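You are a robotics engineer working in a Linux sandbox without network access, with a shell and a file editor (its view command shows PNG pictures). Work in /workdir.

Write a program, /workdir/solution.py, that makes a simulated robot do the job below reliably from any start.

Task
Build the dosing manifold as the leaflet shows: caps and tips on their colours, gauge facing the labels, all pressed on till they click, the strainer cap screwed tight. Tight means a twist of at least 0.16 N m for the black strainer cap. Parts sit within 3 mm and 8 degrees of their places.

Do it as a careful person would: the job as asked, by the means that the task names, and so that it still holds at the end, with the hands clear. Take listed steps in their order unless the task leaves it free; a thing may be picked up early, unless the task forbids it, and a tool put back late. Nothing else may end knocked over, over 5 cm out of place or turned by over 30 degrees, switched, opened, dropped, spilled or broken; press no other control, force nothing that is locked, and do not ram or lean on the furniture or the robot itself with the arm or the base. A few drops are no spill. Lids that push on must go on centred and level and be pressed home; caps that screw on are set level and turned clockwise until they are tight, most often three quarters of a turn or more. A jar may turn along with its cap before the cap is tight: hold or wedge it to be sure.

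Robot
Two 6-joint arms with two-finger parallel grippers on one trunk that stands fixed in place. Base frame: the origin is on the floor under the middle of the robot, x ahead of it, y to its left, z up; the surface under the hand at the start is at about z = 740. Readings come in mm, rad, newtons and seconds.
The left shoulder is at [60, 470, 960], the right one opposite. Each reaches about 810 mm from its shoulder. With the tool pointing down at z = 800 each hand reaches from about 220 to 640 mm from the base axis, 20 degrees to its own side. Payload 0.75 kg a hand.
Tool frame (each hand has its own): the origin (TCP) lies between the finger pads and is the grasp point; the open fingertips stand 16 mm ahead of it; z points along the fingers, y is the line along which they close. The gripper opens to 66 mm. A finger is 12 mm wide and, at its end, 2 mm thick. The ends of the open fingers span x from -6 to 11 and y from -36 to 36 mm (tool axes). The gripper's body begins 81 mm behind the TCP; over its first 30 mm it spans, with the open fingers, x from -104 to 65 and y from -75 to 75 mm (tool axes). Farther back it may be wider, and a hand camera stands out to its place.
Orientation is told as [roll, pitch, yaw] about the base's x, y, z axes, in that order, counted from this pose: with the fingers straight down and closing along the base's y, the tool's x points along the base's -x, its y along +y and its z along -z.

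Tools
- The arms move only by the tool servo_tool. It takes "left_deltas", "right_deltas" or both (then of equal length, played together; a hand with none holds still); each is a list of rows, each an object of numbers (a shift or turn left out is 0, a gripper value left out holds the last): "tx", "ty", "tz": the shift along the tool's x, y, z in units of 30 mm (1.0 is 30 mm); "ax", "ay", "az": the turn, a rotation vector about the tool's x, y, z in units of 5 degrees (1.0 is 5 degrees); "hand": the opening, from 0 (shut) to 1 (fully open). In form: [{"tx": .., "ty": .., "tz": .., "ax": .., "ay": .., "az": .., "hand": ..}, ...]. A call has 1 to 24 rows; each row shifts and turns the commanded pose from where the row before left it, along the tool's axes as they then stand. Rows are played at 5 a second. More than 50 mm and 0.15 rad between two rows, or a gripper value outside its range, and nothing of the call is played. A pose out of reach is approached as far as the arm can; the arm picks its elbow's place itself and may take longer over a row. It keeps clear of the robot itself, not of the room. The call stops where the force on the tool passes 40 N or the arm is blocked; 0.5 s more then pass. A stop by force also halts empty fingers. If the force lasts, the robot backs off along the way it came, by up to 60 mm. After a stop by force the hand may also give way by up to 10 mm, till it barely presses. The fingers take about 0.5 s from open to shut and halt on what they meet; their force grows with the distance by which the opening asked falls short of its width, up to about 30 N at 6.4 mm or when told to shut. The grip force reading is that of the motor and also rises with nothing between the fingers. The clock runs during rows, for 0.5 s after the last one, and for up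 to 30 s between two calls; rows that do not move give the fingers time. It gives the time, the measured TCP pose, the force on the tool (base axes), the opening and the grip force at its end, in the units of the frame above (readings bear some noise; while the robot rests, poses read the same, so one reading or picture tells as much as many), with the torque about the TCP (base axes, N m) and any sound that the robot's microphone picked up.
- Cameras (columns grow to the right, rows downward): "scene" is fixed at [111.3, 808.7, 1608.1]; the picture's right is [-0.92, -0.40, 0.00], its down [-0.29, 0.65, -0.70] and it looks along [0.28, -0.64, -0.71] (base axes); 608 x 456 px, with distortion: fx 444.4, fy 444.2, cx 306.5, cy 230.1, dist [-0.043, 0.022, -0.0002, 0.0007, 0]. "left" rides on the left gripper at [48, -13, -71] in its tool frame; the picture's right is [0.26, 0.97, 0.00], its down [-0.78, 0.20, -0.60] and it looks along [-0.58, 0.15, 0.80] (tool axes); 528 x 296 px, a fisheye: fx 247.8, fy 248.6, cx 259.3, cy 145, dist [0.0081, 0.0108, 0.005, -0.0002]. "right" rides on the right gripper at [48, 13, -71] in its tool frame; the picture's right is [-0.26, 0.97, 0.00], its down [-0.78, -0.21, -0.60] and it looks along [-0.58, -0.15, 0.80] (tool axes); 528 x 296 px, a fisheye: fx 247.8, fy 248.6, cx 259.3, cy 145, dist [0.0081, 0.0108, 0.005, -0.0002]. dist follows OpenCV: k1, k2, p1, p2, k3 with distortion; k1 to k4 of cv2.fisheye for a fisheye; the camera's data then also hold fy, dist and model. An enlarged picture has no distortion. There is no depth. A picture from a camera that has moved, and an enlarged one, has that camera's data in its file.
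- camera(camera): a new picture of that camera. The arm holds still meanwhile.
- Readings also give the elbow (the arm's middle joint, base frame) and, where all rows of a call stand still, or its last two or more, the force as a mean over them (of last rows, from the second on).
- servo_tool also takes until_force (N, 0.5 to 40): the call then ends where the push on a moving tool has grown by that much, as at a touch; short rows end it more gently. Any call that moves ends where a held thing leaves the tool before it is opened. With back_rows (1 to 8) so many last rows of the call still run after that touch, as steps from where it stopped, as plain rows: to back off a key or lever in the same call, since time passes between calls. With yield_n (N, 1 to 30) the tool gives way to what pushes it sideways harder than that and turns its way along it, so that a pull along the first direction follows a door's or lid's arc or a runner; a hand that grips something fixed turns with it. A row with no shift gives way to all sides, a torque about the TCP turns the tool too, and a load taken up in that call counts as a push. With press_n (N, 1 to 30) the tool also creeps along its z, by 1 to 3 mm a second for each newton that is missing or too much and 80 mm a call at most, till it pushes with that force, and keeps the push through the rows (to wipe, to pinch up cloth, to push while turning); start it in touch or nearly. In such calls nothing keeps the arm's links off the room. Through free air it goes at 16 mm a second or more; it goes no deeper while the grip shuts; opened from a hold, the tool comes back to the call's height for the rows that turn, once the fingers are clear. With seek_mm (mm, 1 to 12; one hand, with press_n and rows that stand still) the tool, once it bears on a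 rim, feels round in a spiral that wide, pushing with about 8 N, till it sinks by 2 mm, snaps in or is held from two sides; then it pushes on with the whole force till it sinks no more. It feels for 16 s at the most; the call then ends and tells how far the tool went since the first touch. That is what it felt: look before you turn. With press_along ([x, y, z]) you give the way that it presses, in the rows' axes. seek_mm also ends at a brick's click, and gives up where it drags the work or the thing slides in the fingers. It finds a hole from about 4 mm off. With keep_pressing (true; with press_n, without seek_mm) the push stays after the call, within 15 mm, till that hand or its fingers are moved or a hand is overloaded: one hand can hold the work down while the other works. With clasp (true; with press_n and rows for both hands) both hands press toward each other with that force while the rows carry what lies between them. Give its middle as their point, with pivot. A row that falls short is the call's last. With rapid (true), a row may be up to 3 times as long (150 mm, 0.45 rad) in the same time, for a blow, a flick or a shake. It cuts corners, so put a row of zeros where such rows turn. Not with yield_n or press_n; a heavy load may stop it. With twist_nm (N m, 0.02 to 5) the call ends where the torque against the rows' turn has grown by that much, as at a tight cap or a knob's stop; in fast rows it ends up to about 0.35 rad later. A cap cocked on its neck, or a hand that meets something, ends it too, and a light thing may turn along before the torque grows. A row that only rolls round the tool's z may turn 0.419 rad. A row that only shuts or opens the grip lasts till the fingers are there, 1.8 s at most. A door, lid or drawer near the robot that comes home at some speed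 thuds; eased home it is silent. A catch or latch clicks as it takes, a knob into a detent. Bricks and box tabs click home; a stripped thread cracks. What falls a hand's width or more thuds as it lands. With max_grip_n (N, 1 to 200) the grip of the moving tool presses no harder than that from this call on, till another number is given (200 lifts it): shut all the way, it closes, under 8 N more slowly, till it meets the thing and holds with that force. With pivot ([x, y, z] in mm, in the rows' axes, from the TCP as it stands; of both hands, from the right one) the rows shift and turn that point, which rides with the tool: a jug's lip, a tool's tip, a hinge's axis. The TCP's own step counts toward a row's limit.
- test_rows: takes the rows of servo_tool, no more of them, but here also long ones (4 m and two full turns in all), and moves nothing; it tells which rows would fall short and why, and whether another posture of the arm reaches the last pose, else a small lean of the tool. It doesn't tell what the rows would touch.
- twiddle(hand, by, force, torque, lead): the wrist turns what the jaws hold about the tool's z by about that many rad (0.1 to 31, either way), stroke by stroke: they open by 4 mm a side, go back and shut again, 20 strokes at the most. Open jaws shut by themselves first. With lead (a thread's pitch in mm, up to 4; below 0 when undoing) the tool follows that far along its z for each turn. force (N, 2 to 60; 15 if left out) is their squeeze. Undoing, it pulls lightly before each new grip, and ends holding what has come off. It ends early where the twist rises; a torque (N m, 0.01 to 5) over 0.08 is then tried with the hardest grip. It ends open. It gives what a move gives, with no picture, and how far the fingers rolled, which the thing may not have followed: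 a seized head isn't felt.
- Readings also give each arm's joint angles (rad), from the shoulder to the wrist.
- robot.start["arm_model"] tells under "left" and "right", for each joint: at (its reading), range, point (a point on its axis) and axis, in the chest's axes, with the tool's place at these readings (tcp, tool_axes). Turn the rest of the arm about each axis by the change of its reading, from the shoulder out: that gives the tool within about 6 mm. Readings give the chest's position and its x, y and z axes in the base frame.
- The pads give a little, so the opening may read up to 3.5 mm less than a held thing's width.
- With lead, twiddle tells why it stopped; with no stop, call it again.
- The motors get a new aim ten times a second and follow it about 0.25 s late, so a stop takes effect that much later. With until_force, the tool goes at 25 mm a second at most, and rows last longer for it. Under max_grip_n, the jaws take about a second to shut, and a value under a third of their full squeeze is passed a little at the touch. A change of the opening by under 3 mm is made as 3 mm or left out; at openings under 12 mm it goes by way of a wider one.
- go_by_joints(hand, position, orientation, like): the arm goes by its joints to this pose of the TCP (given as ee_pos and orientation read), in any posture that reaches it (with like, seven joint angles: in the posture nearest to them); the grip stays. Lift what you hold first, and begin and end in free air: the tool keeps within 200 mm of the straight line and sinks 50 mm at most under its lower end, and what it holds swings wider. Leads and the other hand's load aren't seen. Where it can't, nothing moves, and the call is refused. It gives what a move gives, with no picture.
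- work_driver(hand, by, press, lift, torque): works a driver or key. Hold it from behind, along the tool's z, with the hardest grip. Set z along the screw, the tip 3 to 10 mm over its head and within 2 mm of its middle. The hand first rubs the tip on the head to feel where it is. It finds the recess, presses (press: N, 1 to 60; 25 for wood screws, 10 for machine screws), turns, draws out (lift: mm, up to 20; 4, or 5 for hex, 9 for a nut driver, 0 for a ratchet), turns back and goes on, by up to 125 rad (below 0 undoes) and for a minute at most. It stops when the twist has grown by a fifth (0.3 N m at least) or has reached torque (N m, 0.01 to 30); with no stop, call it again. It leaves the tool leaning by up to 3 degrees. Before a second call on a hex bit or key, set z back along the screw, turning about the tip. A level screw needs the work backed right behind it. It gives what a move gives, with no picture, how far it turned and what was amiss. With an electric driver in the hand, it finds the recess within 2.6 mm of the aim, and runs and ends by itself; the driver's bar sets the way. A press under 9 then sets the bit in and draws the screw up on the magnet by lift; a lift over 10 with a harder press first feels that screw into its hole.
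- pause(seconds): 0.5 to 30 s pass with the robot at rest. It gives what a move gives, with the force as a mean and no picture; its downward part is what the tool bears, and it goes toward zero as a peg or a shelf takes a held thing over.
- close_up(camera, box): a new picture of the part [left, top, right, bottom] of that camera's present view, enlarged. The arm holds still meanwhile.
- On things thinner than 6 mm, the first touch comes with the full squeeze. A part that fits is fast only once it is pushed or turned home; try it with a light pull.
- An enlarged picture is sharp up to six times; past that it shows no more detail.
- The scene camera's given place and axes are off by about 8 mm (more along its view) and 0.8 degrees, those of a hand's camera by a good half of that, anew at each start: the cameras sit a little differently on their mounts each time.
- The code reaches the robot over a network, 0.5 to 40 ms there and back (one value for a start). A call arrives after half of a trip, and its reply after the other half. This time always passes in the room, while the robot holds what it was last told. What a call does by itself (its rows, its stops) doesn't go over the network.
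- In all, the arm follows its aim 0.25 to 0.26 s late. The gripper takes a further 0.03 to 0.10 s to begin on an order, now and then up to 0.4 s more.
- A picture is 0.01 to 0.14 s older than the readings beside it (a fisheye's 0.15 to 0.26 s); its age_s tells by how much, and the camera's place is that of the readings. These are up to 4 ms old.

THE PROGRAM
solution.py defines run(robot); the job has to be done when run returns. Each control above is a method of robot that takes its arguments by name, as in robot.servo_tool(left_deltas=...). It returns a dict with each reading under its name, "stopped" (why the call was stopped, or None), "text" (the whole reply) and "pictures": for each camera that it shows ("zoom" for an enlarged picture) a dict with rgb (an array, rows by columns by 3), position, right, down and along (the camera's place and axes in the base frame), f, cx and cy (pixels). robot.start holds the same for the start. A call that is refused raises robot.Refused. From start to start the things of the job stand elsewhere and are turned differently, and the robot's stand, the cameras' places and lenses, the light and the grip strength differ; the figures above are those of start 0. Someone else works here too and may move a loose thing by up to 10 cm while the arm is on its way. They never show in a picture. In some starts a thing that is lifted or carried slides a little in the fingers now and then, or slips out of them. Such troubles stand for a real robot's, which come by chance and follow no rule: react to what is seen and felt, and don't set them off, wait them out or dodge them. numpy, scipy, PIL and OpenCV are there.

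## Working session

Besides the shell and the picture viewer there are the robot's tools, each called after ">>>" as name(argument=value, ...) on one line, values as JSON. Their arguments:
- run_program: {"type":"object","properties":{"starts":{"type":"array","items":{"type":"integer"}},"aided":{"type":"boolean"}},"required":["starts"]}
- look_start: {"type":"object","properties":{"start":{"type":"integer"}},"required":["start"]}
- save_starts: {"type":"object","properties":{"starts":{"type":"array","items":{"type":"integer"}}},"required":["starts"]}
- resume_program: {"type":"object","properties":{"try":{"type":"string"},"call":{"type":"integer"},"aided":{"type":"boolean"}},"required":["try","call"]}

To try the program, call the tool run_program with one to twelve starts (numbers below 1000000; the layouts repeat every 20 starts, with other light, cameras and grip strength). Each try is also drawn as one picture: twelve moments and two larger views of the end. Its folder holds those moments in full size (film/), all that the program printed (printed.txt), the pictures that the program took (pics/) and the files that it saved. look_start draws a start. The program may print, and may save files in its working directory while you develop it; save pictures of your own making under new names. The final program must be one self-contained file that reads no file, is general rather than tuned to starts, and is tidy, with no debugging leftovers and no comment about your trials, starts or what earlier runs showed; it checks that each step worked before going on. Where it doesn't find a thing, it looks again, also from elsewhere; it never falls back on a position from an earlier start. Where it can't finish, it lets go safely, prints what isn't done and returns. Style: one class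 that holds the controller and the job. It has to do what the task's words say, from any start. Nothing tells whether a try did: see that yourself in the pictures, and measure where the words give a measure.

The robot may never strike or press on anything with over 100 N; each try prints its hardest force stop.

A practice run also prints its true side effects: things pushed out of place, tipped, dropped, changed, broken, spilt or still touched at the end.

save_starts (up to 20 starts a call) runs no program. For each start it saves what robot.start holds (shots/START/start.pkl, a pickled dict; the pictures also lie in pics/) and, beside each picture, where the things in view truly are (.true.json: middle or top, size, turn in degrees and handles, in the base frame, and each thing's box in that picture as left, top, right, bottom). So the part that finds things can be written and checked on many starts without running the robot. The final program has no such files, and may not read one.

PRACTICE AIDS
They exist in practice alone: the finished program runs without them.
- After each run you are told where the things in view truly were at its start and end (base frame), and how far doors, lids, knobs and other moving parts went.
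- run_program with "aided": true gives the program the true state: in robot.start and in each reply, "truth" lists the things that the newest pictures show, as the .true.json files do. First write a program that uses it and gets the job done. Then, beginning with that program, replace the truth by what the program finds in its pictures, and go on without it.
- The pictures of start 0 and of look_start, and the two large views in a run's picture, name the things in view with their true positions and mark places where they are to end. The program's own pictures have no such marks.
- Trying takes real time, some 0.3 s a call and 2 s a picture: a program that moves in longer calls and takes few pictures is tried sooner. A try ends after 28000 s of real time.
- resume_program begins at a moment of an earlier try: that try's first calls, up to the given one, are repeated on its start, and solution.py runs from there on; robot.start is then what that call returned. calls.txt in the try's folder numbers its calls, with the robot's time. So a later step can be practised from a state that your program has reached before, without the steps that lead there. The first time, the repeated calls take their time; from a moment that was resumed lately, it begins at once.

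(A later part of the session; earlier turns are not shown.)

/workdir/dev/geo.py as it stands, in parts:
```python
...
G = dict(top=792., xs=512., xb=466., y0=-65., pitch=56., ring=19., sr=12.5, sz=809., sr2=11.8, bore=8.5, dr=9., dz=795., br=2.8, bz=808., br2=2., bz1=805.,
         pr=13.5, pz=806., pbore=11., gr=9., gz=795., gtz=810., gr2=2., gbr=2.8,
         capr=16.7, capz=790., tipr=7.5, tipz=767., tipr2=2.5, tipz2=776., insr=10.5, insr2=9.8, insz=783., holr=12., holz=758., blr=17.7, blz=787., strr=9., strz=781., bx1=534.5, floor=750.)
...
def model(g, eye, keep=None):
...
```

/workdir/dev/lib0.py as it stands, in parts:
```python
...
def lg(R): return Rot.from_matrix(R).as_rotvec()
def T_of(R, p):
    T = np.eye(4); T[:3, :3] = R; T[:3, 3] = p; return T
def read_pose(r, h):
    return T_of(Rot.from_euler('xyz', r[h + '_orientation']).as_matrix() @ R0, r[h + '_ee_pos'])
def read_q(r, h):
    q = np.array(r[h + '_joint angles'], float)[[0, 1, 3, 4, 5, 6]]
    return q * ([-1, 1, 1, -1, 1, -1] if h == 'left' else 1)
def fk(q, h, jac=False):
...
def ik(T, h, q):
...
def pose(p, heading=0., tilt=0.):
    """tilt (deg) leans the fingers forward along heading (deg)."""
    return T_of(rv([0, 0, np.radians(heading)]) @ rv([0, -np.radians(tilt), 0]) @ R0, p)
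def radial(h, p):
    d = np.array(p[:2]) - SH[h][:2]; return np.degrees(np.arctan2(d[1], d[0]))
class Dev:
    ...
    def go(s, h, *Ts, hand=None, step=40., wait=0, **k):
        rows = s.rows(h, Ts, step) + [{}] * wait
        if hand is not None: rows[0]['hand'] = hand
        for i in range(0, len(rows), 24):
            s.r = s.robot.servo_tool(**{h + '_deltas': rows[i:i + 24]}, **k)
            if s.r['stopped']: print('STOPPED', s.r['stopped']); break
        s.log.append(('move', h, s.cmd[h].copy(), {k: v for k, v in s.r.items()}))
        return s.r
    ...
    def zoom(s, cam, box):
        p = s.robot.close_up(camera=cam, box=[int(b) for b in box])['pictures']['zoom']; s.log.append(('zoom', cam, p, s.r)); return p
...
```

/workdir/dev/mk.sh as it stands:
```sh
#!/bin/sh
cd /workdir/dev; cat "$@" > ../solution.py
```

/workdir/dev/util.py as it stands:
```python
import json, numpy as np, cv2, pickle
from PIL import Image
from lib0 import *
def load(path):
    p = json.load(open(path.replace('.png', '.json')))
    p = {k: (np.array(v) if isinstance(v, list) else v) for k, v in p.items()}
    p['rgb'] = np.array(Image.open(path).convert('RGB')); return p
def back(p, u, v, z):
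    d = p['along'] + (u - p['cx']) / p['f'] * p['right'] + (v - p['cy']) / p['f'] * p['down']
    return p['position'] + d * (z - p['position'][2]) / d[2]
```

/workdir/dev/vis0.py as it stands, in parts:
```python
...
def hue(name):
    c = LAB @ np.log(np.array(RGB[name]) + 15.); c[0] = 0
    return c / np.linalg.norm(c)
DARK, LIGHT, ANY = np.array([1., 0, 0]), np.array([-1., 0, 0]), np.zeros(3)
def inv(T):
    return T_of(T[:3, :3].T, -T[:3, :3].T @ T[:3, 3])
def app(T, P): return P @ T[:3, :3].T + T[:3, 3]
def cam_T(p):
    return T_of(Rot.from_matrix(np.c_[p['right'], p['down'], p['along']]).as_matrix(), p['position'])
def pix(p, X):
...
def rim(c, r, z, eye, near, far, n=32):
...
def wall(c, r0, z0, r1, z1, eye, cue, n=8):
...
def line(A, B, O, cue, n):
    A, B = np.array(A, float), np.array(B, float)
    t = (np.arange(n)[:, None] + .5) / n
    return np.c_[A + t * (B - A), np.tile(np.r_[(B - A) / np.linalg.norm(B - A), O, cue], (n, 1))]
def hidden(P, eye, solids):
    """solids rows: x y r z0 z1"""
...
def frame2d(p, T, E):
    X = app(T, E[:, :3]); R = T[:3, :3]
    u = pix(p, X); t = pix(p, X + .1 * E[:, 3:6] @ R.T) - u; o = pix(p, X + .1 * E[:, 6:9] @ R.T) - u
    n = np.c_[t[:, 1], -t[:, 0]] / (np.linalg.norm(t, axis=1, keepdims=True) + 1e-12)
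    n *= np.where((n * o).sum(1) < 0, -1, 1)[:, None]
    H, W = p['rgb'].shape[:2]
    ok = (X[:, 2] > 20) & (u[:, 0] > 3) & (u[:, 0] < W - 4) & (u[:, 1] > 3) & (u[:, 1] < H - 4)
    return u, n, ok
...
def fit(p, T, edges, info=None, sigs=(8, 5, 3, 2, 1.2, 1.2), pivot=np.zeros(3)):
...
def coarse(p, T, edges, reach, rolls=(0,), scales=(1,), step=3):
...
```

```bash
cd /workdir/dev; cat > mod0.py <<'EOF'
COL = ['red', 'yellow', 'blue', 'green']
def station(c, row): return np.array([23. * row, 56. * (1 - COL.index(c)) if c in COL else 112.])
def fingers(w):
    E = []
    for s in (-1, 1):
        y = s * w / 2
        E += [line([0, y, 16], [-16.47, y + s * 4.52, -30], [-1, -s * 3, 0], DARK, 24), line([9.8, y, 16], [0, y, 16], [0, -s * 3, 1], DARK, 8),
              line([9.64, y + s * 2, 16], [19.12, y + s * 21.7, -30], [1, 0, 0], DARK, 24)[:16]]
    return np.vstack(E)
def finger_mask(p, T, w):
    m = np.zeros(p['rgb'].shape[:2], np.uint8)
    for s in (-1, 1):
        P = np.array([[0, 0, 16], [9.8, 0, 16], [9.7, 2, 16], [-22, 6, -45], [19, 6, -45], [22, 28, -45], [-22, 28, -45]]) * [1, s, 1] + [0, s * w / 2, 0]
        cv2.fillConvexPoly(m, cv2.convexHull(np.rint(pix(p, app(T, P))).astype(np.int32)), 1)
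    return cv2.dilate(m, np.ones((7, 7), np.uint8))
def manifold(eye):
    E = []; S = []
    for c in COL:
        s, b, h = station(c, 1), station(c, -1), -hue(c)
        E += [rim(s, 19.47, -.2, eye, h, h, 48), rim(s, 12.32, -.2, eye, -h, None), wall(s, 12.32, 0, 12.32, 18, eye, DARK - h), rim(s, 8.46, 19, eye, DARK, DARK),
              rim(b, 9.36, -.2, eye, h, None), rim(b, 9.36, 3.2, eye, None, h), wall(b, 2.96, 4, 2.96, 12, eye, DARK - h, 4), rim(b, 2, 15.4, eye, LIGHT, None, 16)]
        S += [[*s, 12.3, 0, 18.9], [*b, 9.3, 0, 3.2], [*b, 3, 0, 14]]
    s, b, h = station('', 1), station('', -1), -hue('brass')
    E += [rim(b, 12.6, -.2, eye, h, None), wall(b, 12.6, 0, 12.6, 14, eye, h), rim(b, 9.54, 14.95, eye, DARK, DARK),
          rim(s, 9.1, -.2, eye, h, None), rim(s, 9.1, 3.2, eye, None, h), wall(s, 2.9, 4, 2.9, 12, eye, DARK, 4)]
    S += [[*b, 12.6, 0, 14.8], [*s, 9.1, 0, 3.2], [*s, 2.9, 0, 14]]
    E = np.vstack(E)
    return E[~hidden(E[:, :3], eye, S)]
def masked(p, T, edges, mask):
    def f(eye):
        E = edges(eye); u, n, ok = frame2d(p, T, E); E, u = E[ok], np.rint(u[ok]).astype(int)
        return E[mask[u[:, 1], u[:, 0]] == 0]
    return f
M0 = T_of(np.eye(3), [490, -65, 790.])
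def ready(d):
    for h, sg in (('left', 1), ('right', -1)):
        p = d.cmd[h][:3, 3].copy(); p[2] = max(p[2], 1170 if abs(p[1]) > 450 else 0) + 1
        d.go(h, pose(p, 0, 0), pose([300, sg*330, max(p[2],1050)], 0, 0), pose([300, sg*300, 950], -sg*35, 0))
def calib_mount(d, h):
    p = d.zoom(h, [110, 0, 406, 296]); w = d.r[h + '_width']; T = inv(cam_T(p)) @ read_pose(d.r, h); ed = lambda eye: fingers(w)
    T1, sc = coarse(p, T, ed, 48, (0,), (.88, .92, .96, 1, 1.04, 1.08, 1.12), 2)
    T1 = T_of(T[:3, :3], app(T1, np.array([0, 0, 10.])) - T[:3, :3] @ [0, 0, 10.])
    T2, q, m = fit(p, T1, ed, np.diag(1 / np.array([5, 5, 5, .006, .006, .006]) ** 2), sigs=(5, 3, 2, 1.2, 1.2))
    print(h, 'mount', q, inv(T2)[:3, 3].round(2), p['f']); return inv(T2)
def look_manifold(d, h, mount, guess=None):
    p = d.zoom(h, [110, 0, 406, 296]); mask = finger_mask(p, inv(mount), d.r[h + '_width'])
    R = read_pose(d.r, h); T = inv((R if guess is None else R @ guess) @ mount) @ M0
    if guess is None: T, sc = coarse(p, T, masked(p, T, manifold, mask), 72, np.radians([-6, -3, 0, 3, 6]), (.85, .92, 1, 1.08), 4)
    else: T, sc = coarse(p, T, masked(p, T, manifold, mask), 18, (0,), (1,), 3)
    for k in range(2): T, q, m = fit(p, T, masked(p, T, manifold, mask), sigs=(6, 4, 2) if k == 0 else (1.5, 1.2))
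    true = M0 @ inv(T) @ inv(mount)
    return true, inv(R) @ true, q
EOF
cat > e3.py <<'EOF'
def run(robot):
    d = Dev(robot); ready(d); out = []
    h = 'right'; mount = calib_mount(d, h)
    P = [490, -100, 865]; T = pose(P, radial(h, P), 20); d.go(h, pose([450, -150, 930], 35, 10), T, wait=2)
    q0 = ik(T, h, read_q(d.r, h)); g = None
    def rec(tag, qc):
        nonlocal g
        true, g, q = look_manifold(d, h, mount, g); out.append((tag, qc.copy(), d.cmd[h].copy(), dict(d.r), true, q))
    rec('0', q0)
    for j in range(6):
        unit = [.002, .004, .004, .008, .008, .008][j]
        for k in (2, 4, 6, 8, 7, 6, 5, 4, 2, 0, -2, -4, -3, -2, -1, 0):
            q = q0.copy(); q[j] += k * unit; d.go(h, fk(q, h), wait=1); rec(j, q)
    d.log = []; pickle.dump((mount, out), open('out.pkl', 'wb'))
EOF
./mk.sh lib0.py vis0.py mod0.py e3.py; cp ../runs/005_start5/pics/051_zoom.png /tmp/b.png
```

```text
(no output)
```

>>> run_program(starts=[0])

```text
start 0: the program ran to its end; ended at 109 s after 197 calls; force stops 0; side effects: none; picture: runs/008_start0/film.png
truly, at the start (base frame, mm): white venturi insert middle [615.0, 205.0, 766.0], turned -90.0 degrees; white venturi insert middle [615.0, 140.0, 766.0], turned -90.0 degrees; white venturi insert middle [615.0, -270.0, 766.0], turned -90.0 degrees; white venturi insert middle [615.0, -335.0, 766.0], turned -90.0 degrees; steel mesh strainer middle [625.0, 60.0, 766.0], turned -90.0 degrees; red valve cap middle [450.0, -275.0, 770.0], turned -90.0 degrees; red metering tip middle [525.0, 220.0, 763.0], turned -90.0 degrees; yellow valve cap middle [450.0, 145.0, 770.0], turned -90.0 degrees; yellow metering tip middle [525.0, -350.0, 763.0], turned -90.0 degrees; blue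 valve cap middle [450.0, -350.0, 770.0], turned -90.0 degrees; blue metering tip middle [525.0, 150.0, 763.0], turned -90.0 degrees; green valve cap middle [450.0, 220.0, 770.0], turned -90.0 degrees; green metering tip middle [525.0, -280.0, 763.0], turned -90.0 degrees; black strainer cap middle [625.0, -65.0, 769.0], turned -90.0 degrees; pressure gauge middle [625.0, -185.0, 784.0], turned -90.0 degrees; orange towel middle [542.0, -520.0, 763.0], its own corners [[518.0, -564.0, 743.0], [651.0, -635.0, 751.0], [655.0, -569.0, 765.0], [405.0, -508.0, 743.0]], 26% lying open
truly, at the end (base frame, mm): white venturi insert middle [615.0, 205.0, 766.0], turned -90.0 degrees; white venturi insert middle [615.0, 140.0, 766.0], turned -90.0 degrees; white venturi insert middle [615.0, -270.0, 766.0], turned -90.0 degrees; white venturi insert middle [615.0, -335.0, 766.0], turned -90.0 degrees; steel mesh strainer middle [625.0, 60.0, 766.0], turned -90.0 degrees; red valve cap middle [450.0, -275.0, 770.0], turned -90.0 degrees; red metering tip middle [525.0, 220.0, 763.0], turned -90.0 degrees; yellow valve cap middle [450.0, 145.0, 770.0], turned -90.0 degrees; blue valve cap middle [450.0, -350.0, 770.0], turned -90.0 degrees; blue metering tip middle [525.0, 150.0, 763.0], turned -90.0 degrees; green valve cap middle [450.0, 220.0, 770.0], turned -90.0 degrees; green metering tip middle [525.0, -280.0, 763.0], turned -90.0 degrees; black strainer cap middle [625.0, -65.0, 769.0], turned -90.0 degrees; pressure gauge middle [625.0, -185.0, 784.0], turned -90.0 degrees; manifold block middle [490.0, -62.0, 780.0], turned -90.0 degrees; dosing manifold kit board middle [540.0, -65.0, 751.0], turned -90.0 degrees
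right mount 0.9894736842105263 [ 50.35  14.89 -61.76] 336.9
```

```bash
cd /workdir/dev; cat > an3.py <<'EOF'
from util import *
import sys,glob
np.set_printoptions(linewidth=220, suppress=True)
mount, out = pickle.load(open(sorted(glob.glob('../runs/*'))[-1]+'/out.pkl', 'rb')); h='right'
q0=out[0][1]; r0=None
for tag, qc, cmd, r, true, q in out:
    qr = ik(read_pose(r,h), h, q0); qt = ik(true, h, q0)
    if r0 is None: r0, t0 = qr, qt; print('cmd-read', ((qc-qr)*1000).round(1), 'true-read', ((qt-qr)*1000).round(1))
    f=lambda a:' '.join('%6.1f'%x for x in a*1000)
    print(tag, '%4.0f'%(1000*(qc-q0).sum()), '| read', f(qr-r0), '| true', f(qt-t0), '| %.2f'%q, r['right_contact_force'])
EOF
python3 an3.py
```

```text
cmd-read [ -0.9   5.6 -13.3   7.    1.6  -5.2] true-read [  1.3  20.6 -36.4 -17.9  46.8 -12.3]
0    0 | read    0.0    0.0    0.0    0.0    0.0    0.0 | true    0.0    0.0    0.0    0.0    0.0    0.0 | 0.97 [-6.9, -6.8, 3.3]
0    4 | read    1.5    1.7   -2.3   -0.2    0.6    0.6 | true    1.0    0.8   -1.2    0.6    0.2   -0.1 | 0.98 [-9.8, -8.9, 0.4]
0    8 | read    4.8    3.3   -9.3    4.7    5.0   -4.4 | true    4.0    3.2   -9.3    4.1    5.9   -4.4 | 0.98 [-11.3, -10.5, 0.8]
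0   12 | read    8.1    3.6   -9.8    5.0    5.2   -5.2 | true    7.3    3.3   -9.7    3.7    5.8   -4.0 | 0.97 [-4.7, -4.6, 1.4]
0   16 | read   13.3    3.7   -9.8    0.8    7.1   -2.3 | true   13.7    3.7  -10.5   -0.3    8.8   -1.3 | 0.97 [-11.2, -11.9, 1.5]
0   14 | read   13.3    4.2  -11.7    0.8    0.5   -2.1 | true   13.9    4.5  -12.0   -0.8    1.2   -1.3 | 0.98 [4.5, 3.0, 2.3]
0   12 | read   13.2    4.6  -12.0    0.8    0.4   -2.3 | true   13.8    4.7  -11.8   -0.5    0.5   -1.7 | 0.97 [3.6, 3.3, 2.5]
0   10 | read   12.0    4.8  -10.7   -0.4   -2.2   -4.4 | true   12.1    4.8  -11.4    0.2    0.2   -5.1 | 0.97 [-1.6, -1.2, 3.5]
0    8 | read   11.1    4.3  -10.2   -0.9   -2.2   -3.0 | true   10.9    5.2  -12.0    0.1    0.9   -4.0 | 0.97 [-1.6, -0.1, 2.9]
0    4 | read    6.5    5.8  -12.3    1.6    0.5   -4.4 | true    6.4    5.6  -12.3    2.0    1.4   -4.3 | 0.97 [0.3, 1.3, 1.4]
0    0 | read   -0.4    4.7   -9.9    4.3   -0.8   -6.1 | true   -0.7    5.5  -11.5    4.8    0.8   -7.5 | 0.97 [2.2, 1.9, 1.8]
0   -4 | read   -3.6    6.0  -11.4   -1.5    1.3   -1.5 | true   -3.6    5.8  -12.0   -1.4    4.2   -1.5 | 0.97 [-4.2, -4.6, -0.3]
0   -8 | read   -8.1    4.7  -10.0    2.4    2.2   -6.4 | true   -8.6    5.9  -12.2    4.2    4.8   -9.2 | 0.97 [-7.0, -4.8, -1.2]
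0   -6 | read   -8.1    5.0  -11.0    2.8    5.0   -7.7 | true   -8.5    6.0  -12.4    4.1    6.4   -9.0 | 0.97 [-6.4, -3.3, -0.7]
0   -4 | read   -8.6    5.5  -11.8    5.8    5.3  -10.2 | true   -8.3    6.3  -13.1    4.3    6.9   -8.4 | 0.97 [-6.6, -5.7, 0.9]
0   -2 | read   -5.8    5.8  -11.8    4.5    4.9   -6.6 | true   -5.5    6.4  -13.5    3.8    8.3   -5.3 | 0.97 [-6.5, -5.2, 0.2]
0    0 | read   -4.1    5.5  -11.1    1.4    4.6   -1.1 | true   -4.6    6.6  -14.0    3.9    8.7   -3.6 | 0.98 [0.9, 0.9, 0.5]
1    8 | read   -2.3    5.5  -11.8   -5.8    2.3    4.6 | true   -3.2    6.4  -13.3   -2.7    3.6    1.0 | 0.97 [-3.7, -3.7, 2.4]
1   16 | read   -3.4   15.6   -9.1   -2.1    3.6    0.1 | true   -3.0   16.6  -12.7   -3.1    7.8    1.7 | 0.97 [-8.1, -6.5, 1.8]
1   24 | read   -2.9   18.1   -8.1   -2.3   -1.9    0.8 | true   -2.8   18.4   -9.7   -3.4    0.5    2.2 | 0.97 [2.0, 1.4, 4.5]
1   32 | read   -2.7   26.7   -4.7    0.7   -4.0   -2.0 | true   -2.7   27.1   -6.6   -3.1   -0.8   -2.9 | 0.97 [2.3, 1.3, 2.8]
1   28 | read   -2.8   26.7   -4.5    2.2    2.8   -3.2 | true   -2.7   27.4   -6.4    2.0    5.4   -3.0 | 0.98 [-10.0, -8.4, 1.3]
1   24 | read   -2.7   27.0   -5.4    2.1    0.4   -3.1 | true   -2.6   27.6   -7.4    1.9    3.3   -2.8 | 0.97 [0.4, 1.9, 1.4]
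1   20 | read   -2.8   26.9   -5.5    2.2    3.6   -3.2 | true   -2.8   27.7   -7.6    2.4    6.3   -3.4 | 0.97 [-8.2, -6.1, -0.8]
1   16 | read   -2.7   27.3  -13.2    2.1   10.9   -3.1 | true   -2.7   27.6  -13.5    2.3   12.1   -3.3 | 0.97 [-9.7, -7.5, -0.8]
1    8 | read   -2.6   27.3  -14.6    0.8   11.2   -2.1 | true   -2.6   27.8  -15.5    0.7   11.7   -1.9 | 0.98 [-4.7, -3.5, -3.2]
1    0 | read   -1.4   25.9  -12.5   -6.1    6.6    2.8 | true   -1.6   27.4  -15.4   -5.4    9.9    2.3 | 0.98 [9.0, 7.7, -4.1]
1   -8 | read   -1.1   26.0  -14.5   -3.0   10.6    2.8 | true   -1.6   26.9  -15.6   -2.7   12.0    2.2 | 0.97 [2.1, 2.6, -7.6]
1  -16 | read   -1.6   14.5  -15.2   -2.8   10.7    2.2 | true   -1.6   19.0  -15.8   -2.5   13.1    2.2 | 0.97 [9.2, 8.0, -4.4]
1  -12 | read   -0.8   12.9  -13.3   -3.7    1.5    4.6 | true   -1.6   14.2  -16.2   -2.3    5.1    2.1 | 0.98 [12.5, 10.8, -3.5]
1   -8 | read   -1.7   12.7  -14.0   -2.8    9.3    2.1 | true   -1.6   13.9  -15.9   -2.2    7.7    2.0 | 0.97 [-5.2, -3.8, -4.4]
1   -4 | read   -1.5   12.8  -14.2   -3.4    2.5    3.7 | true   -1.8   13.6  -16.0   -1.7    4.6    1.4 | 0.97 [7.8, 6.8, -1.6]
1    0 | read   -1.5   12.0  -13.4   -0.2    4.4    0.5 | true   -1.7   13.4  -15.6   -2.2    1.8    2.0 | 0.97 [-7.0, -5.4, -1.1]
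2    8 | read   -1.5   13.1   -7.7   -0.2   -1.5    0.6 | true   -1.8   13.5   -8.7    0.9    1.4    0.3 | 0.98 [8.3, 7.8, -0.5]
2   16 | read   -1.4   13.1   -7.3   -0.6    9.2    1.8 | true   -1.6   13.2   -7.9   -0.4   11.1    0.4 | 0.97 [0.6, 0.1, -0.4]
2   24 | read   -1.2   12.7    2.7    1.1    6.6   -0.0 | true   -1.6   13.1    1.7   -1.1    7.5    0.6 | 0.96 [-0.7, -1.6, -0.5]
2   32 | read   -1.6   13.8    8.9    0.3    8.3   -0.8 | true   -1.7   12.9   10.8   -2.3    6.9   -0.6 | 0.96 [1.7, 2.8, -0.3]
2   28 | read   -2.2   13.3   10.2    1.9    7.5   -2.4 | true   -2.1   13.0   10.6    2.4    8.5   -3.5 | 0.96 [5.6, 5.3, 1.0]
2   24 | read   -2.2   13.2   10.1    1.9    7.7   -2.4 | true   -2.1   12.7   11.1    2.2    7.4   -3.3 | 0.97 [-0.9, -0.1, -1.3]
2   20 | read   -2.3   12.9   10.3    2.0    3.7   -2.6 | true   -2.2   12.6   10.8    2.0    4.3   -3.7 | 0.96 [0.0, -0.3, -0.9]
2   16 | read   -2.4   12.9    6.3    2.0    7.7   -2.7 | true   -2.2   12.6    7.0    1.9    8.0   -3.5 | 0.96 [-6.4, -5.9, -2.2]
2    8 | read   -2.0   12.3   -5.9    0.5   13.6   -1.4 | true   -2.2   12.7   -6.5    2.0   14.3   -3.8 | 0.96 [-6.7, -5.8, -0.4]
2    0 | read   -2.3   12.4  -13.9   -1.2   14.5   -2.4 | true   -2.4   13.1  -15.2    1.4   16.4   -4.1 | 0.97 [-5.5, -4.6, -0.3]
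2   -8 | read   -2.2   12.6  -17.7    1.5    6.0   -4.1 | true   -2.4   13.0  -17.0    3.5    7.5   -4.2 | 0.97 [-6.9, -5.8, -2.4]
2  -16 | read   -1.8   11.9  -27.2   -1.4    9.3   -1.8 | true   -2.3   13.1  -29.6    0.5   11.7   -4.0 | 0.97 [-7.4, -6.3, -3.0]
2  -12 | read   -1.6   11.2  -26.2   -1.5    7.0   -1.5 | true   -2.1   13.0  -29.9    0.0   11.6   -3.6 | 0.96 [-0.7, -1.6, -0.3]
2   -8 | read   -1.7   12.3  -26.9   -1.4    5.6   -1.6 | true   -2.2   13.2  -28.8    0.3    8.2   -3.9 | 0.97 [7.8, 7.2, 0.4]
2   -4 | read   -1.9   12.1  -21.6    0.5    5.5   -1.2 | true   -2.1   12.6  -22.8    2.1    6.8   -3.7 | 0.97 [4.1, 3.1, 0.8]
2    0 | read   -1.0   11.7   -9.8   -0.9   -0.9   -0.3 | true   -2.2   12.6  -11.3    2.5    0.8   -4.0 | 0.97 [9.2, 7.8, -0.6]
3   16 | read   -2.2   11.6  -12.7   14.6    9.1   -6.3 | true   -2.1   12.3  -14.0   14.4   11.2   -7.2 | 0.98 [-7.4, -6.3, -3.3]
3   32 | read   -2.1   11.8  -13.5   30.9    7.5   -5.9 | true   -1.9   12.2  -14.3   29.6    9.7   -5.4 | 0.98 [2.1, 1.0, 0.0]
3   48 | read   -1.4   11.5  -13.1   44.7    3.9   -1.6 | true   -2.0   12.2  -14.4   45.8    5.3   -3.6 | 0.97 [4.6, 3.8, -0.3]
3   64 | read   -1.7   11.3  -12.6   64.9    6.1   -6.0 | true   -1.8   11.5  -13.1   64.0    7.3   -4.8 | 0.97 [0.8, -0.1, -1.9]
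3   56 | read   -2.6   11.7  -14.0   58.0    9.5   -6.7 | true   -1.9   11.7  -13.8   55.6   10.0   -3.8 | 0.97 [-3.8, -4.0, -1.0]
3   48 | read   -1.9   11.8  -17.0   47.5   15.5   -3.5 | true   -2.0   11.8  -16.3   47.8   15.6   -3.6 | 0.97 [-7.7, -7.5, -1.7]
3   40 | read   -1.9   11.4  -15.9   40.3    7.1   -3.6 | true   -2.2   12.1  -17.2   42.9    8.2   -4.6 | 0.98 [-2.3, -1.5, -0.9]
3   32 | read   -2.0   11.6  -16.8   32.2    7.9   -1.1 | true   -2.2   12.2  -17.8   33.6    9.7   -3.6 | 0.97 [-4.2, -3.6, -1.6]
3   16 | read   -2.3   11.4  -15.8   19.2    7.4   -4.8 | true   -2.5   12.4  -18.4   19.6   11.1   -4.5 | 0.98 [-5.3, -4.5, -1.2]
3    0 | read   -2.1   11.1  -15.7    4.2   10.6   -3.0 | true   -2.5   12.2  -18.3    5.6   14.2   -4.6 | 0.98 [-4.7, -4.4, -0.5]
3  -16 | read   -2.5   11.5  -16.5  -12.4    9.8   -5.4 | true   -2.5   12.4  -18.9  -12.3   12.6   -5.0 | 0.97 [0.6, 0.8, 0.1]
3  -32 | read   -2.0   11.2  -17.5  -28.0   14.0   -2.0 | true   -2.3   12.3  -18.9  -26.4   15.5   -4.8 | 0.97 [-5.2, -4.5, -1.0]
3  -24 | read   -2.0   11.5  -18.4  -28.0   14.6   -2.0 | true   -2.3   12.4  -19.5  -26.3   15.8   -5.0 | 0.97 [-4.1, -4.4, -1.0]
3  -16 | read   -2.3   11.5  -17.7  -18.4    9.0   -5.8 | true   -2.4   12.2  -19.2  -16.9   10.8   -7.4 | 0.97 [0.5, 1.6, 1.1]
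3   -8 | read   -2.2   11.5  -17.9  -10.2    9.3   -2.8 | true   -2.4   12.1  -18.9   -9.4   10.9   -4.7 | 0.96 [-1.1, -0.8, -1.3]
3    0 | read   -2.6   11.5  -17.6    2.1    9.0   -5.8 | true   -2.3   12.1  -19.0    1.6   11.9   -5.6 | 0.97 [6.8, 5.5, 1.3]
4   16 | read   -2.8   11.2  -14.7    1.8   16.4   -4.8 | true   -2.2   12.0  -16.7    5.6   16.0   -6.2 | 0.97 [2.0, 2.1, -0.5]
4   32 | read   -2.5   10.6  -13.3   -1.0   31.7   -2.8 | true   -2.1   12.2  -17.0   -0.5   35.2   -2.2 | 0.97 [4.3, 2.7, 0.3]
4   48 | read   -2.5   10.9  -13.1   -2.3   48.2   -2.2 | true   -2.1   12.0  -14.5   -3.9   47.0   -1.1 | 0.97 [-2.4, -0.2, -1.6]
4   64 | read   -2.4   10.4  -11.2    0.9   60.8   -2.2 | true   -2.1   11.7  -13.9    3.2   59.9   -2.9 | 0.97 [-2.6, -2.8, -0.8]
4   56 | read   -2.1   11.1  -13.2   -1.8   66.1   -0.3 | true   -1.9   12.0  -15.1   -2.5   68.1   -1.0 | 0.97 [-7.0, -6.0, -0.4]
4   48 | read   -2.6   10.6  -13.4    5.8   57.8   -4.5 | true   -1.9   11.8  -15.1    3.9   59.4   -2.7 | 0.97 [-2.7, -3.0, -0.5]
4   40 | read   -1.9   11.3  -17.6    3.8   54.3   -1.7 | true   -2.0   11.8  -17.7    3.7   55.7   -2.9 | 0.96 [-8.7, -8.3, -0.5]
4   32 | read   -2.2   12.1  -19.0    3.9   47.9   -2.0 | true   -2.0   12.0  -19.0    3.4   48.3   -2.9 | 0.96 [-4.1, -1.9, 1.6]
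4   16 | read   -1.7   12.0  -18.7   -2.2   26.8    0.7 | true   -1.8   12.3  -19.7   -1.4   28.3    0.2 | 0.97 [5.9, 5.1, 2.6]
4    0 | read   -0.7   11.8  -15.4   -5.9   13.6    5.1 | true   -1.3   12.2  -16.2   -3.3   15.6    2.2 | 0.98 [1.8, 1.3, 0.2]
4  -16 | read   -1.2   12.5  -16.8   -1.3   -1.7    3.5 | true   -1.2   12.2  -16.5   -0.5   -0.9    2.2 | 0.97 [-3.1, -3.2, 0.4]
4  -32 | read    1.9   11.7  -15.6   -8.2  -21.0   10.4 | true   -0.3   12.3  -17.2   -3.7  -16.4    2.4 | 0.97 [-1.8, -3.0, 1.2]
4  -24 | read    1.0   12.9  -17.2   -4.4  -15.7    5.9 | true    1.0   12.5  -17.6   -3.4  -13.7    5.8 | 0.97 [-4.7, -3.6, -1.4]
4  -16 | read    0.7   11.0  -15.0    3.9  -11.0   -7.5 | true    0.9   12.5  -17.7    3.9   -8.1   -7.8 | 0.98 [-6.3, -5.9, -1.5]
4   -8 | read    0.5   12.5  -17.4    4.3   -4.0   -3.4 | true    0.3   12.5  -18.0    4.8   -2.7   -4.9 | 0.97 [0.4, 0.1, -0.6]
4    0 | read    0.3   11.4  -15.1   -0.6    0.7   -4.0 | true    0.2   12.4  -17.8    0.5    4.9   -5.2 | 0.98 [0.2, -0.6, -0.3]
5   16 | read    0.4   12.7  -17.6   -3.2   10.0   14.8 | true    0.2   12.5  -18.2   -2.3   10.8   13.6 | 0.98 [-6.3, -6.6, -1.3]
5   32 | read    0.6   11.7  -16.2   -1.4    3.5   31.6 | true   -0.1   12.8  -18.9    0.9    7.4   28.1 | 0.98 [-1.9, -1.8, 0.6]
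5   48 | read    0.6   11.8  -16.4   -2.9    8.6   47.7 | true    0.1   12.4  -18.1   -1.4   11.0   45.6 | 0.97 [-2.6, -1.7, 0.3]
5   64 | read    0.7   12.3  -17.5   -1.2    7.9   59.8 | true    0.0   12.5  -18.4    0.8    9.6   57.0 | 0.97 [2.4, 1.9, 0.0]
5   56 | read    0.7   12.3  -17.5   -1.2    7.9   59.8 | true   -0.0   12.3  -18.0    0.9    9.2   57.0 | 0.97 [5.4, 4.1, 0.8]
5   48 | read    0.3   11.6  -16.7    4.3    5.8   47.3 | true   -0.1   12.1  -17.5    5.1    6.5   46.3 | 0.97 [5.2, 4.4, 0.7]
5   40 | read    0.7   11.7  -16.7   -0.9    5.9   44.6 | true   -0.3   12.3  -17.7    2.2    7.0   41.5 | 0.97 [3.7, 3.4, 1.1]
5   32 | read    0.8   12.0  -17.9   -5.4    7.0   43.0 | true   -0.1   12.4  -17.6   -2.7    7.1   39.5 | 0.97 [1.7, 1.5, 1.1]
5   16 | read   -0.0   10.9  -15.6   -3.3    3.7   22.9 | true   -0.1   12.3  -17.5   -3.5    6.6   23.1 | 0.97 [0.7, -0.7, 0.3]
5    0 | read    0.4   11.1  -15.9   -4.3    3.8    8.9 | true    0.0   12.3  -17.4   -3.7    6.2    8.5 | 0.97 [1.4, 0.4, 0.1]
5  -16 | read    0.0   11.3  -15.1    1.0    2.7  -16.7 | true    0.1   12.2  -17.2   -2.6    6.9  -11.0 | 0.97 [5.1, 4.9, 0.7]
5  -32 | read    0.1   11.1  -14.3    0.2    1.8  -33.9 | true   -0.1   12.2  -16.9    1.1    5.3  -35.4 | 0.98 [3.4, 3.1, 0.5]
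5  -24 | read    0.0   11.3  -14.5    0.5    6.9  -29.5 | true   -0.1   12.3  -17.2    1.1   10.8  -30.1 | 0.98 [-7.6, -5.3, -1.4]
5  -16 | read    0.2   11.5  -15.2   -1.4    7.5  -21.6 | true   -0.0   12.2  -17.1   -0.4   10.4  -21.9 | 0.97 [-1.5, -0.6, 1.4]
5   -8 | read    0.1   11.8  -15.8   -2.7    7.8  -12.2 | true    0.1   12.0  -16.8   -2.2    9.9  -13.6 | 0.97 [-1.4, -0.8, 0.0]
5    0 | read   -0.5   10.9  -14.3    3.9    2.4  -10.7 | true   -0.7   11.9  -16.5    4.7    5.1  -12.1 | 0.97 [4.0, 4.6, 0.9]
```

```bash
cd /workdir/dev; cat > e4.py <<'EOF'
def run(robot):
    d = Dev(robot); ready(d); out = []
    rng = np.random.default_rng(0)
    for h, sg in (('right', -1), ('left', 1)):
        mount = calib_mount(d, h)
        Ps = [([450,-150,930], 0), ([450,-275,860], 20), ([450,-350,880], 10), ([520,-320,850], 30), ([590,-300,850], 30), ([590,-200,880], 20), ([570,-100,880], 40), ([490,-170,870], 20), ([490,-110,870], 5), ([490,-60,870], 30), ([490,0,880], 35), ([480,40,880], 40), ([440,-60,860], 20), ([400,-100,900], 0)]
        if h == 'left': Ps = [([420,100,930], 0), ([450,220,860], 20), ([450,145,880], 10), ([520,180,850], 30), ([590,180,850], 30), ([590,90,850], 40), ([460,50,880], 0), ([460,50,860], 20), ([490,0,870], 30), ([480,-50,880], 40), ([440,-100,870], 40), ([380,0,900], 0)]
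        for P, tilt in Ps:
            T = pose(P, radial(h, P) + rng.uniform(-15, 15) * (tilt < 35), tilt); U = T.copy(); U[2,3] += 25
            d.go(h, U, T, wait=1); p = d.zoom(h, [80, 0, 436, 296]); out.append((h, mount, d.cmd[h].copy(), dict(d.r), p))
        d.go(h, pose([400, sg*100, 940], -sg*35, 10), pose([300, sg*300, 950], -sg*35, 0))
    pickle.dump(out, open('out.pkl', 'wb'))
EOF
./mk.sh lib0.py vis0.py mod0.py e4.py
```

```text
(no output)
```

>>> run_program(starts=[3,6])

```text
start 3: the program ran to its end; ended at 56 s after 58 calls; force stops 0; side effects: none; picture: runs/009_start3/film.png
truly, at the start (base frame, mm): white venturi insert middle [615.0, 205.0, 766.0], turned -90.0 degrees; white venturi insert middle [615.0, 140.0, 766.0], turned -90.0 degrees; white venturi insert middle [615.0, -270.0, 766.0], turned -90.0 degrees; white venturi insert middle [615.0, -335.0, 766.0], turned -90.0 degrees; steel mesh strainer middle [625.0, 60.0, 766.0], turned -90.0 degrees; red valve cap middle [450.0, -275.0, 770.0], turned -90.0 degrees; red metering tip middle [525.0, 220.0, 763.0], turned -90.0 degrees; yellow valve cap middle [450.0, 145.0, 770.0], turned -90.0 degrees; yellow metering tip middle [525.0, -350.0, 763.0], turned -90.0 degrees; blue valve cap middle [450.0, -350.0, 770.0], turned -90.0 degrees; blue metering tip middle [525.0, 150.0, 763.0], turned -90.0 degrees; green valve cap middle [450.0, 220.0, 770.0], turned -90.0 degrees; green metering tip middle [525.0, -280.0, 763.0], turned -90.0 degrees; black strainer cap middle [625.0, -65.0, 769.0], turned -90.0 degrees; pressure gauge middle [625.0, -185.0, 784.0], turned -90.0 degrees; manifold block middle [490.0, -62.0, 780.0], turned -90.0 degrees
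truly, at the end (base frame, mm): white venturi insert middle [615.0, 205.0, 766.0], turned -90.0 degrees; white venturi insert middle [615.0, 140.0, 766.0], turned -90.0 degrees; white venturi insert middle [615.0, -270.0, 766.0], turned -90.0 degrees; white venturi insert middle [615.0, -335.0, 766.0], turned -90.0 degrees; steel mesh strainer middle [625.0, 60.0, 766.0], turned -90.0 degrees; red valve cap middle [450.0, -275.0, 770.0], turned -90.0 degrees; red metering tip middle [525.0, 220.0, 763.0], turned -90.0 degrees; yellow valve cap middle [450.0, 145.0, 770.0], turned -90.0 degrees; yellow metering tip middle [525.0, -350.0, 763.0], turned -90.0 degrees; blue valve cap middle [450.0, -350.0, 770.0], turned -90.0 degrees; blue metering tip middle [525.0, 150.0, 763.0], turned -90.0 degrees; green valve cap middle [450.0, 220.0, 770.0], turned -90.0 degrees; green metering tip middle [525.0, -280.0, 763.0], turned -90.0 degrees; black strainer cap middle [625.0, -65.0, 769.0], turned -90.0 degrees; pressure gauge middle [625.0, -185.0, 784.0], turned -90.0 degrees; teal work t-shirt middle [561.0, 394.0, 786.0], its own corners (two of the hem, then the upper outer ends) [[604.0, 492.0, 742.0], [585.0, 460.0, 741.0], [521.0, 491.0, 770.0], [535.0, 490.0, 744.0]], the middle of its top edge [539.0, 335.0, 819.0], 12% lying open
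right mount 0.9791666666666666 [ 51.73  13.91 -74.05] 336.9
left mount 0.9583333333333334 [ 50.18 -11.82 -71.04] 336.9

start 6: the program ran to its end; ended at 55 s after 58 calls; force stops 0; side effects: none; picture: runs/009_start6/film.png
truly, at the start (base frame, mm): white venturi insert middle [615.0, 205.0, 766.0], turned -90.0 degrees; white venturi insert middle [615.0, 140.0, 766.0], turned -90.0 degrees; white venturi insert middle [615.0, -270.0, 766.0], turned -90.0 degrees; white venturi insert middle [615.0, -335.0, 766.0], turned -90.0 degrees; steel mesh strainer middle [625.0, 60.0, 766.0], turned -90.0 degrees; red valve cap middle [450.0, -275.0, 770.0], turned -90.0 degrees; red metering tip middle [525.0, 220.0, 763.0], turned -90.0 degrees; yellow valve cap middle [450.0, 145.0, 770.0], turned -90.0 degrees; yellow metering tip middle [525.0, -350.0, 763.0], turned -90.0 degrees; blue valve cap middle [450.0, -350.0, 770.0], turned -90.0 degrees; blue metering tip middle [525.0, 150.0, 763.0], turned -90.0 degrees; green valve cap middle [450.0, 220.0, 770.0], turned -90.0 degrees; green metering tip middle [525.0, -280.0, 763.0], turned -90.0 degrees; black strainer cap middle [625.0, -65.0, 769.0], turned -90.0 degrees; pressure gauge middle [625.0, -185.0, 784.0], turned -90.0 degrees; manifold block middle [490.0, -62.0, 780.0], turned -90.0 degrees
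truly, at the end (base frame, mm): white venturi insert middle [615.0, 205.0, 766.0], turned -90.0 degrees; white venturi insert middle [615.0, 140.0, 766.0], turned -90.0 degrees; white venturi insert middle [615.0, -270.0, 766.0], turned -90.0 degrees; white venturi insert middle [615.0, -335.0, 766.0], turned -90.0 degrees; steel mesh strainer middle [625.0, 60.0, 766.0], turned -90.0 degrees; red valve cap middle [450.0, -275.0, 770.0], turned -90.0 degrees; red metering tip middle [525.0, 220.0, 763.0], turned -90.0 degrees; yellow valve cap middle [450.0, 145.0, 770.0], turned -90.0 degrees; yellow metering tip middle [525.0, -350.0, 763.0], turned -90.0 degrees; blue valve cap middle [450.0, -350.0, 770.0], turned -90.0 degrees; blue metering tip middle [525.0, 150.0, 763.0], turned -90.0 degrees; green valve cap middle [499.0, 179.0, 770.0], turned -90.0 degrees; green metering tip middle [525.0, -280.0, 763.0], turned -90.0 degrees; black strainer cap middle [625.0, -65.0, 769.0], turned -90.0 degrees; pressure gauge middle [625.0, -185.0, 784.0], turned -90.0 degrees; teal work t-shirt middle [561.0, 394.0, 786.0], its own corners (two of the hem, then the upper outer ends) [[604.0, 492.0, 742.0], [585.0, 460.0, 741.0], [521.0, 490.0, 770.0], [536.0, 490.0, 744.0]], the middle of its top edge [539.0, 335.0, 819.0], 12% lying open
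right mount 0.9791666666666666 [ 49.05  15.87 -67.37] 336.9
left mount 0.9888888888888889 [ 42.42  -5.49 -65.34] 336.9
```

```bash
cd /workdir/dev; cat > an4.py <<'EOF'
from geo import *
import glob
exec(open('mod0.py').read())
np.set_printoptions(linewidth=220, suppress=True)
G.update({'top': 789.76, 'xs': 512.97, 'xb': 466.99, 'y0': -64.95, 'pitch': 56.04, 'ring': 19.48, 'sr': 12.32, 'sz': 808.99, 'bore': 8.46, 'dr': 9.36, 'dz': 793.18, 'br': 2.96, 'bz': 805.42, 'br2': 1.99, 'pr': 12.61, 'pz': 804.94, 'pbore': 9.54, 'gr': 9.11, 'gz': 793.24, 'gtz': 805.19, 'gr2': 1.64, 'gbr': 2.9, 'capr': 16.34, 'capz': 789.13, 'tipr': 6.97, 'tipz': 764.94, 'tipr2': 2.65, 'tipz2': 775.21, 'insr': 10.19, 'insr2': 10.14, 'insz': 781.63, 'holr': 12.01, 'holz': 758.0, 'blr': 17.2, 'blz': 785.82, 'strr': 8.73, 'strz': 781.0})
res = []
for run in sorted(glob.glob('../runs/*'))[-2:]:
    dq = {}
    for h, mount, cmd, r, p in pickle.load(open(run + '/out.pkl', 'rb')):
        R = read_pose(r, h); qr = ik(R, h, read_q(r, h)); mask = finger_mask(p, inv(mount), 66)
        T = inv(fk(qr + dq.get(h, 0), h) @ mount); ed = lambda eye: model(G, eye)
        T, sc = coarse(p, T, masked(p, T, ed, mask), 21 if h in dq else 60, (0,) if h in dq else np.radians([-6, -3, 0, 3, 6]), (1,) if h in dq else (.92, 1, 1.08), 3)
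        for sg in ((8, 6, 4, 3), (2, 1.2)): T, q, m = fit(p, T, masked(p, T, ed, mask), sigs=sg, pivot=inv(T)[:3, 3])
        true = inv(T) @ inv(mount); qt = ik(true, h, qr)
        if q > .7: dq[h] = qt - qr; res.append((run, h, qr, true, cmd))
        print(h[0], '%.2f' % q, qr.round(2), ((qt - qr) * 1000).round(1), (true[:3, 3] - R[:3, 3]).round(1), np.degrees(lg(true[:3, :3] @ R[:3, :3].T)).round(2))
pickle.dump(res, open('err.pkl', 'wb'))
EOF
python3 an4.py
```

```text
r 0.93 [ 0.69  0.54  1.2  -0.    1.39 -0.06] [ 19.3  -2.8   4.7 -35.3 -21.7  37.3] [0.7 4.3 0.2] [-0.74 -2.16 -0.65]
r 0.89 [ 0.49  0.25  1.98 -0.09  0.56  0.22] [ 18.4  -3.9   2.7 -33.2 -15.7  32.1] [0.1 5.6 2.3] [-0.19 -1.32  0.58]
r 0.93 [ 0.32  0.21  1.93 -0.06  0.83  0.3 ] [ 19.9  -2.   -1.7 -40.8  -8.8  39.7] [2.1 3.1 2. ] [-1.17 -1.3   0.19]
r 0.92 [ 0.38  0.36  1.92 -0.41  0.39  0.66] [ 17.4  -6.    4.6 -30.7 -14.8  29.8] [-0.5  7.9  3.3] [ 0.16 -1.14  0.94]
r 0.86 [ 0.27  0.55  1.59  0.22  0.5  -0.36] [ 19.   -5.4   7.4 -45.7 -18.5  43.1] [-1.1  5.6  1.4] [-0.86 -0.98  0.19]
r 0.89 [ 0.45  0.7   1.15  0.1   0.96 -0.28] [ 16.3  -3.7   5.9 -33.8 -18.   29.4] [-0.2  4.4  0.8] [-0.85 -1.28 -0.2 ]
r 0.93 [0.63 0.65 1.35 0.   0.44 0.  ] [ 19.5  -5.    4.  -40.5 -16.6  37.5] [-3.9  8.3  3.8] [ 0.05 -1.25  0.47]
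r 0.96 [ 0.59  0.48  1.57  0.07  0.74 -0.18] [ 19.9  -3.6   3.7 -38.7 -18.6  36.7] [-1.   5.6  1.7] [-0.48 -1.53  0.16]
r 0.96 [ 0.7   0.76  1.04  0.    1.26 -0.03] [ 18.7  -2.9   4.8 -35.2 -20.6  36.5] [-0.1  5.   0.6] [-0.63 -1.99 -0.54]
r 0.93 [ 0.71  0.63  1.36  0.21  0.65 -0.41] [ 21.2  -2.8   4.3 -41.9 -20.8  39.6] [-3.4  6.4  1.1] [-0.33 -1.39  0.02]
r 0.91 [ 0.83  0.7   1.21 -0.    0.62 -0.01] [ 20.6  -2.9   4.4 -43.1 -20.4  42.6] [-4.6  7.4  2.6] [ 0.24 -1.41  0.05]
r 0.91 [ 0.88  0.76  1.15 -0.01  0.54  0.01] [ 18.6  -0.9  -1.  -34.3 -15.3  32.8] [-5.2  7.7  3.1] [ 0.39 -1.13  0.31]
r 0.92 [ 0.8   0.61  1.39  0.1   0.8  -0.28] [ 21.8  -0.6   1.6 -43.9 -20.8  45.8] [-2.1  6.2  0.8] [-0.27 -1.72 -0.25]
r 0.94 [ 0.82  0.57  1.26 -0.    1.31  0.24] [ 18.6   0.2   0.3 -34.7 -20.5  36. ] [ 0.7  4.9 -0. ] [-0.4  -2.2  -0.45]
l 0.92 [-0.79  0.59  1.11 -0.    1.43 -0.11] [ 10.5   7.3  -8.6 -18.9   7.2  29.9] [ 1.5  0.9 -1.2] [-0.53  0.98 -0.97]
l 0.90 [-0.54  0.32  1.87 -0.14  0.6   0.3 ] [ 10.2   0.4  -6.1 -15.5  10.9  25.1] [1.8 2.1 1.2] [-0.15  0.29 -0.32]
l 0.90 [-0.71  0.49  1.47  0.04  1.   -0.22] [ 13.    6.4 -11.3 -23.2  13.5  33.1] [ 1.9  1.9 -0.3] [-0.34  0.98 -0.61]
l 0.87 [-0.56  0.5   1.66  0.01  0.45 -0.04] [ 11.3   1.6  -9.8 -23.2  16.1  34.3] [2.5 3.3 1. ] [ 0.13  0.45 -0.32]
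l 0.89 [-0.48  0.68  1.35 -0.13  0.61  0.2 ] [ 12.5   7.5 -18.5 -26.5  21.4  34.2] [3.2 2.9 0.6] [-0.24  0.6  -0.48]
l 0.87 [-0.63  0.77  1.25 -0.01  0.43  0.01] [ 11.3   4.5 -14.4 -27.1  19.7  36.2] [3.3 3.7 0.3] [ 0.23  0.5  -0.32]
l 0.90 [-0.81  0.95  0.62 -0.01  1.56  0.25] [  8.7  13.8 -25.9 -16.4  17.   30.1] [ 1.8  0.7 -0.2] [-0.45  0.85 -1.24]
l 0.91 [-0.79  0.68  1.25 -0.1   0.87  0.27] [ 10.4   2.4  -4.7 -18.9   8.4  29.7] [2.  2.3 0. ] [-0.2   0.48 -0.67]
l 0.95 [-0.85  0.77  1.1   0.07  0.76 -0.14] [ 10.3   2.3  -2.9 -20.1   6.1  31.9] [ 2.4  3.  -1.1] [ 0.16  0.4  -0.65]
l 0.91 [-0.89  0.79  1.09  0.    0.56 -0.01] [ 10.4   1.5  -4.5 -19.9   9.9  33.3] [ 3.5  3.5 -0.4] [ 0.4   0.13 -0.52]
l 0.90 [-0.98  0.87  0.96  0.    0.6  -0.  ] [  8.8   1.2  -1.8 -18.2   6.7  33.4] [ 2.9  2.8 -0.9] [ 0.41 -0.   -0.69]
l 0.88 [-0.97  0.87  0.71 -0.    1.55  0.06] [  9.3  10.1 -14.3 -18.2   9.5  30.2] [ 1.6  0.6 -1.4] [-0.34  1.01 -1.2 ]
r 0.85 [ 0.68  0.55  1.19 -0.01  1.39 -0.07] [  9.5   2.8  -1.2 -20.4  -9.  -23.3] [ 1.1  1.9 -1. ] [-0.65 -1.06  2.08]
r 0.85 [ 0.48  0.25  1.98 -0.08  0.55  0.2 ] [  6.6  -5.   -0.8 -18.3   0.  -26. ] [0.4 1.3 2.6] [-1.07 -0.86  2.41]
r 0.90 [ 0.32  0.21  1.93 -0.06  0.83  0.3 ] [ 10.4  -0.3  -7.  -23.    4.9 -19.6] [1.4 1.4 2.2] [-1.23 -0.5   2.39]
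r 0.85 [ 0.38  0.35  1.92 -0.43  0.39  0.68] [  5.6  -7.5   1.6  -2.9  -1.6 -42.1] [-0.3  2.7  3.3] [-1.16 -0.5   2.53]
r 0.82 [ 0.28  0.54  1.6   0.21  0.5  -0.36] [  7.   -4.1  -3.3 -29.1   4.7 -14.7] [-0.1  1.4  2.5] [-1.65 -0.73  2.07]
r 0.85 [ 0.45  0.7   1.14  0.1   0.96 -0.28] [  3.7   4.6 -10.8 -11.5   4.5 -34.6] [1.3 1.  0.7] [-1.07 -0.79  2.27]
r 0.83 [ 0.63  0.66  1.34 -0.    0.45  0.  ] [  6.5  -4.2   3.7 -22.5  -5.6 -25.7] [-1.2  1.9  1.9] [-1.51 -1.53  2.04]
r 0.93 [ 0.59  0.48  1.58  0.07  0.73 -0.18] [  8.6  -1.7   0.2 -25.4  -4.4 -19.4] [0.  1.3 1. ] [-1.17 -1.25  2.2 ]
r 0.90 [ 0.7   0.76  1.03 -0.    1.26 -0.02] [  8.4   0.    0.  -21.5  -8.2 -24.5] [0.9 1.5 0.2] [-0.73 -1.21  2.15]
r 0.90 [ 0.72  0.63  1.37  0.21  0.65 -0.41] [  9.8  -1.    2.9 -33.8  -9.3 -16.7] [-0.8  1.4 -0.3] [-1.36 -1.89  2.1 ]
r 0.81 [ 0.83  0.71  1.21 -0.    0.61 -0.  ] [  8.8   1.9  -0.4 -30.5  -5.6 -20.1] [-1.   2.1 -0.3] [-1.38 -1.85  2.05]
r 0.82 [ 0.88  0.76  1.15 -0.01  0.53  0.01] [  8.5   1.8  -1.2 -31.7  -2.9 -19.5] [-1.5  2.1 -0.2] [-1.45 -1.96  1.95]
r 0.81 [ 0.8   0.61  1.39  0.09  0.81 -0.26] [  9.8   0.9   1.1 -28.2  -8.  -18.7] [-0.4  1.6 -0.6] [-0.99 -1.6   2.21]
r 0.85 [ 0.83  0.58  1.25 -0.01  1.31  0.24] [  8.9   3.3  -0.2 -22.4 -10.4 -23.1] [ 1.2  1.6 -1.5] [-0.55 -1.18  2.18]
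l 0.93 [-0.8   0.61  1.11  0.01  1.43 -0.12] [  3.2 -12.6  20.6 -27.4 -32.3   8.5] [-1.4 -3.9  0.4] [-2.08  0.14 -0.06]
l 0.92 [-0.54  0.33  1.86 -0.1   0.61  0.27] [  2.9  -9.8   9.3 -22.7 -21.1   4.1] [ 1.1 -1.6  3.3] [-1.41 -0.61  0.81]
l 0.80 [-0.71  0.5   1.47  0.06  1.   -0.23] [  4.3  -8.6   9.7 -28.8 -22.    9.4] [-0.4 -3.3  1.9] [-1.87  0.04  0.32]
l 0.79 [-0.56  0.51  1.67  0.06  0.45 -0.07] [  4.1  -9.7   9.9 -25.4 -20.3   9.1] [ 0.8 -0.7  3.8] [-1.42 -0.45  0.56]
l 0.85 [-0.48  0.68  1.35 -0.09  0.6   0.19] [  7.1  -7.5   8.9 -30.7  -7.1  13.8] [0.1 1.  2.3] [-1.21  0.2   0.54]
l 0.84 [-0.62  0.78  1.24  0.02  0.45 -0.01] [  7.6 -10.4  14.7 -42.1 -22.6  23.6] [1.2 0.8 3.8] [-1.68 -0.09  0.44]
l 0.90 [-0.81  0.97  0.61  0.01  1.57  0.25] [  1.6 -26.   45.6 -25.1 -44.2   5.9] [-1.9 -4.   1.4] [-2.01  0.07 -0.21]
l 0.91 [-0.78  0.7   1.26 -0.08  0.87  0.27] [  2.4 -10.7  16.6 -24.3 -28.6   5.8] [-0.2 -2.6  2.6] [-1.73 -0.14  0.48]
l 0.94 [-0.84  0.78  1.11  0.09  0.75 -0.15] [  2.2 -14.5  18.6 -24.9 -28.9  12.2] [-0.8 -2.5  4.7] [-1.73 -0.14 -0.16]
l 0.93 [-0.89  0.8   1.1   0.02  0.56 -0.  ] [  0.4 -13.   16.6 -11.7 -27.7  -5.6] [-0.  -1.5  5.4] [-1.61 -0.21  0.47]
l 0.90 [-0.98  0.88  0.99  0.02  0.59 -0.01] [  0.  -12.5  18.3 -15.3 -28.   -1.4] [-0.9 -1.8  4.5] [-1.55  0.04  0.29]
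l 0.89 [-0.98  0.88  0.71  0.01  1.56  0.06] [  1.  -15.1  28.4 -25.7 -36.7   4.2] [-2.4 -4.5  0.1] [-1.93  0.46 -0.14]
```

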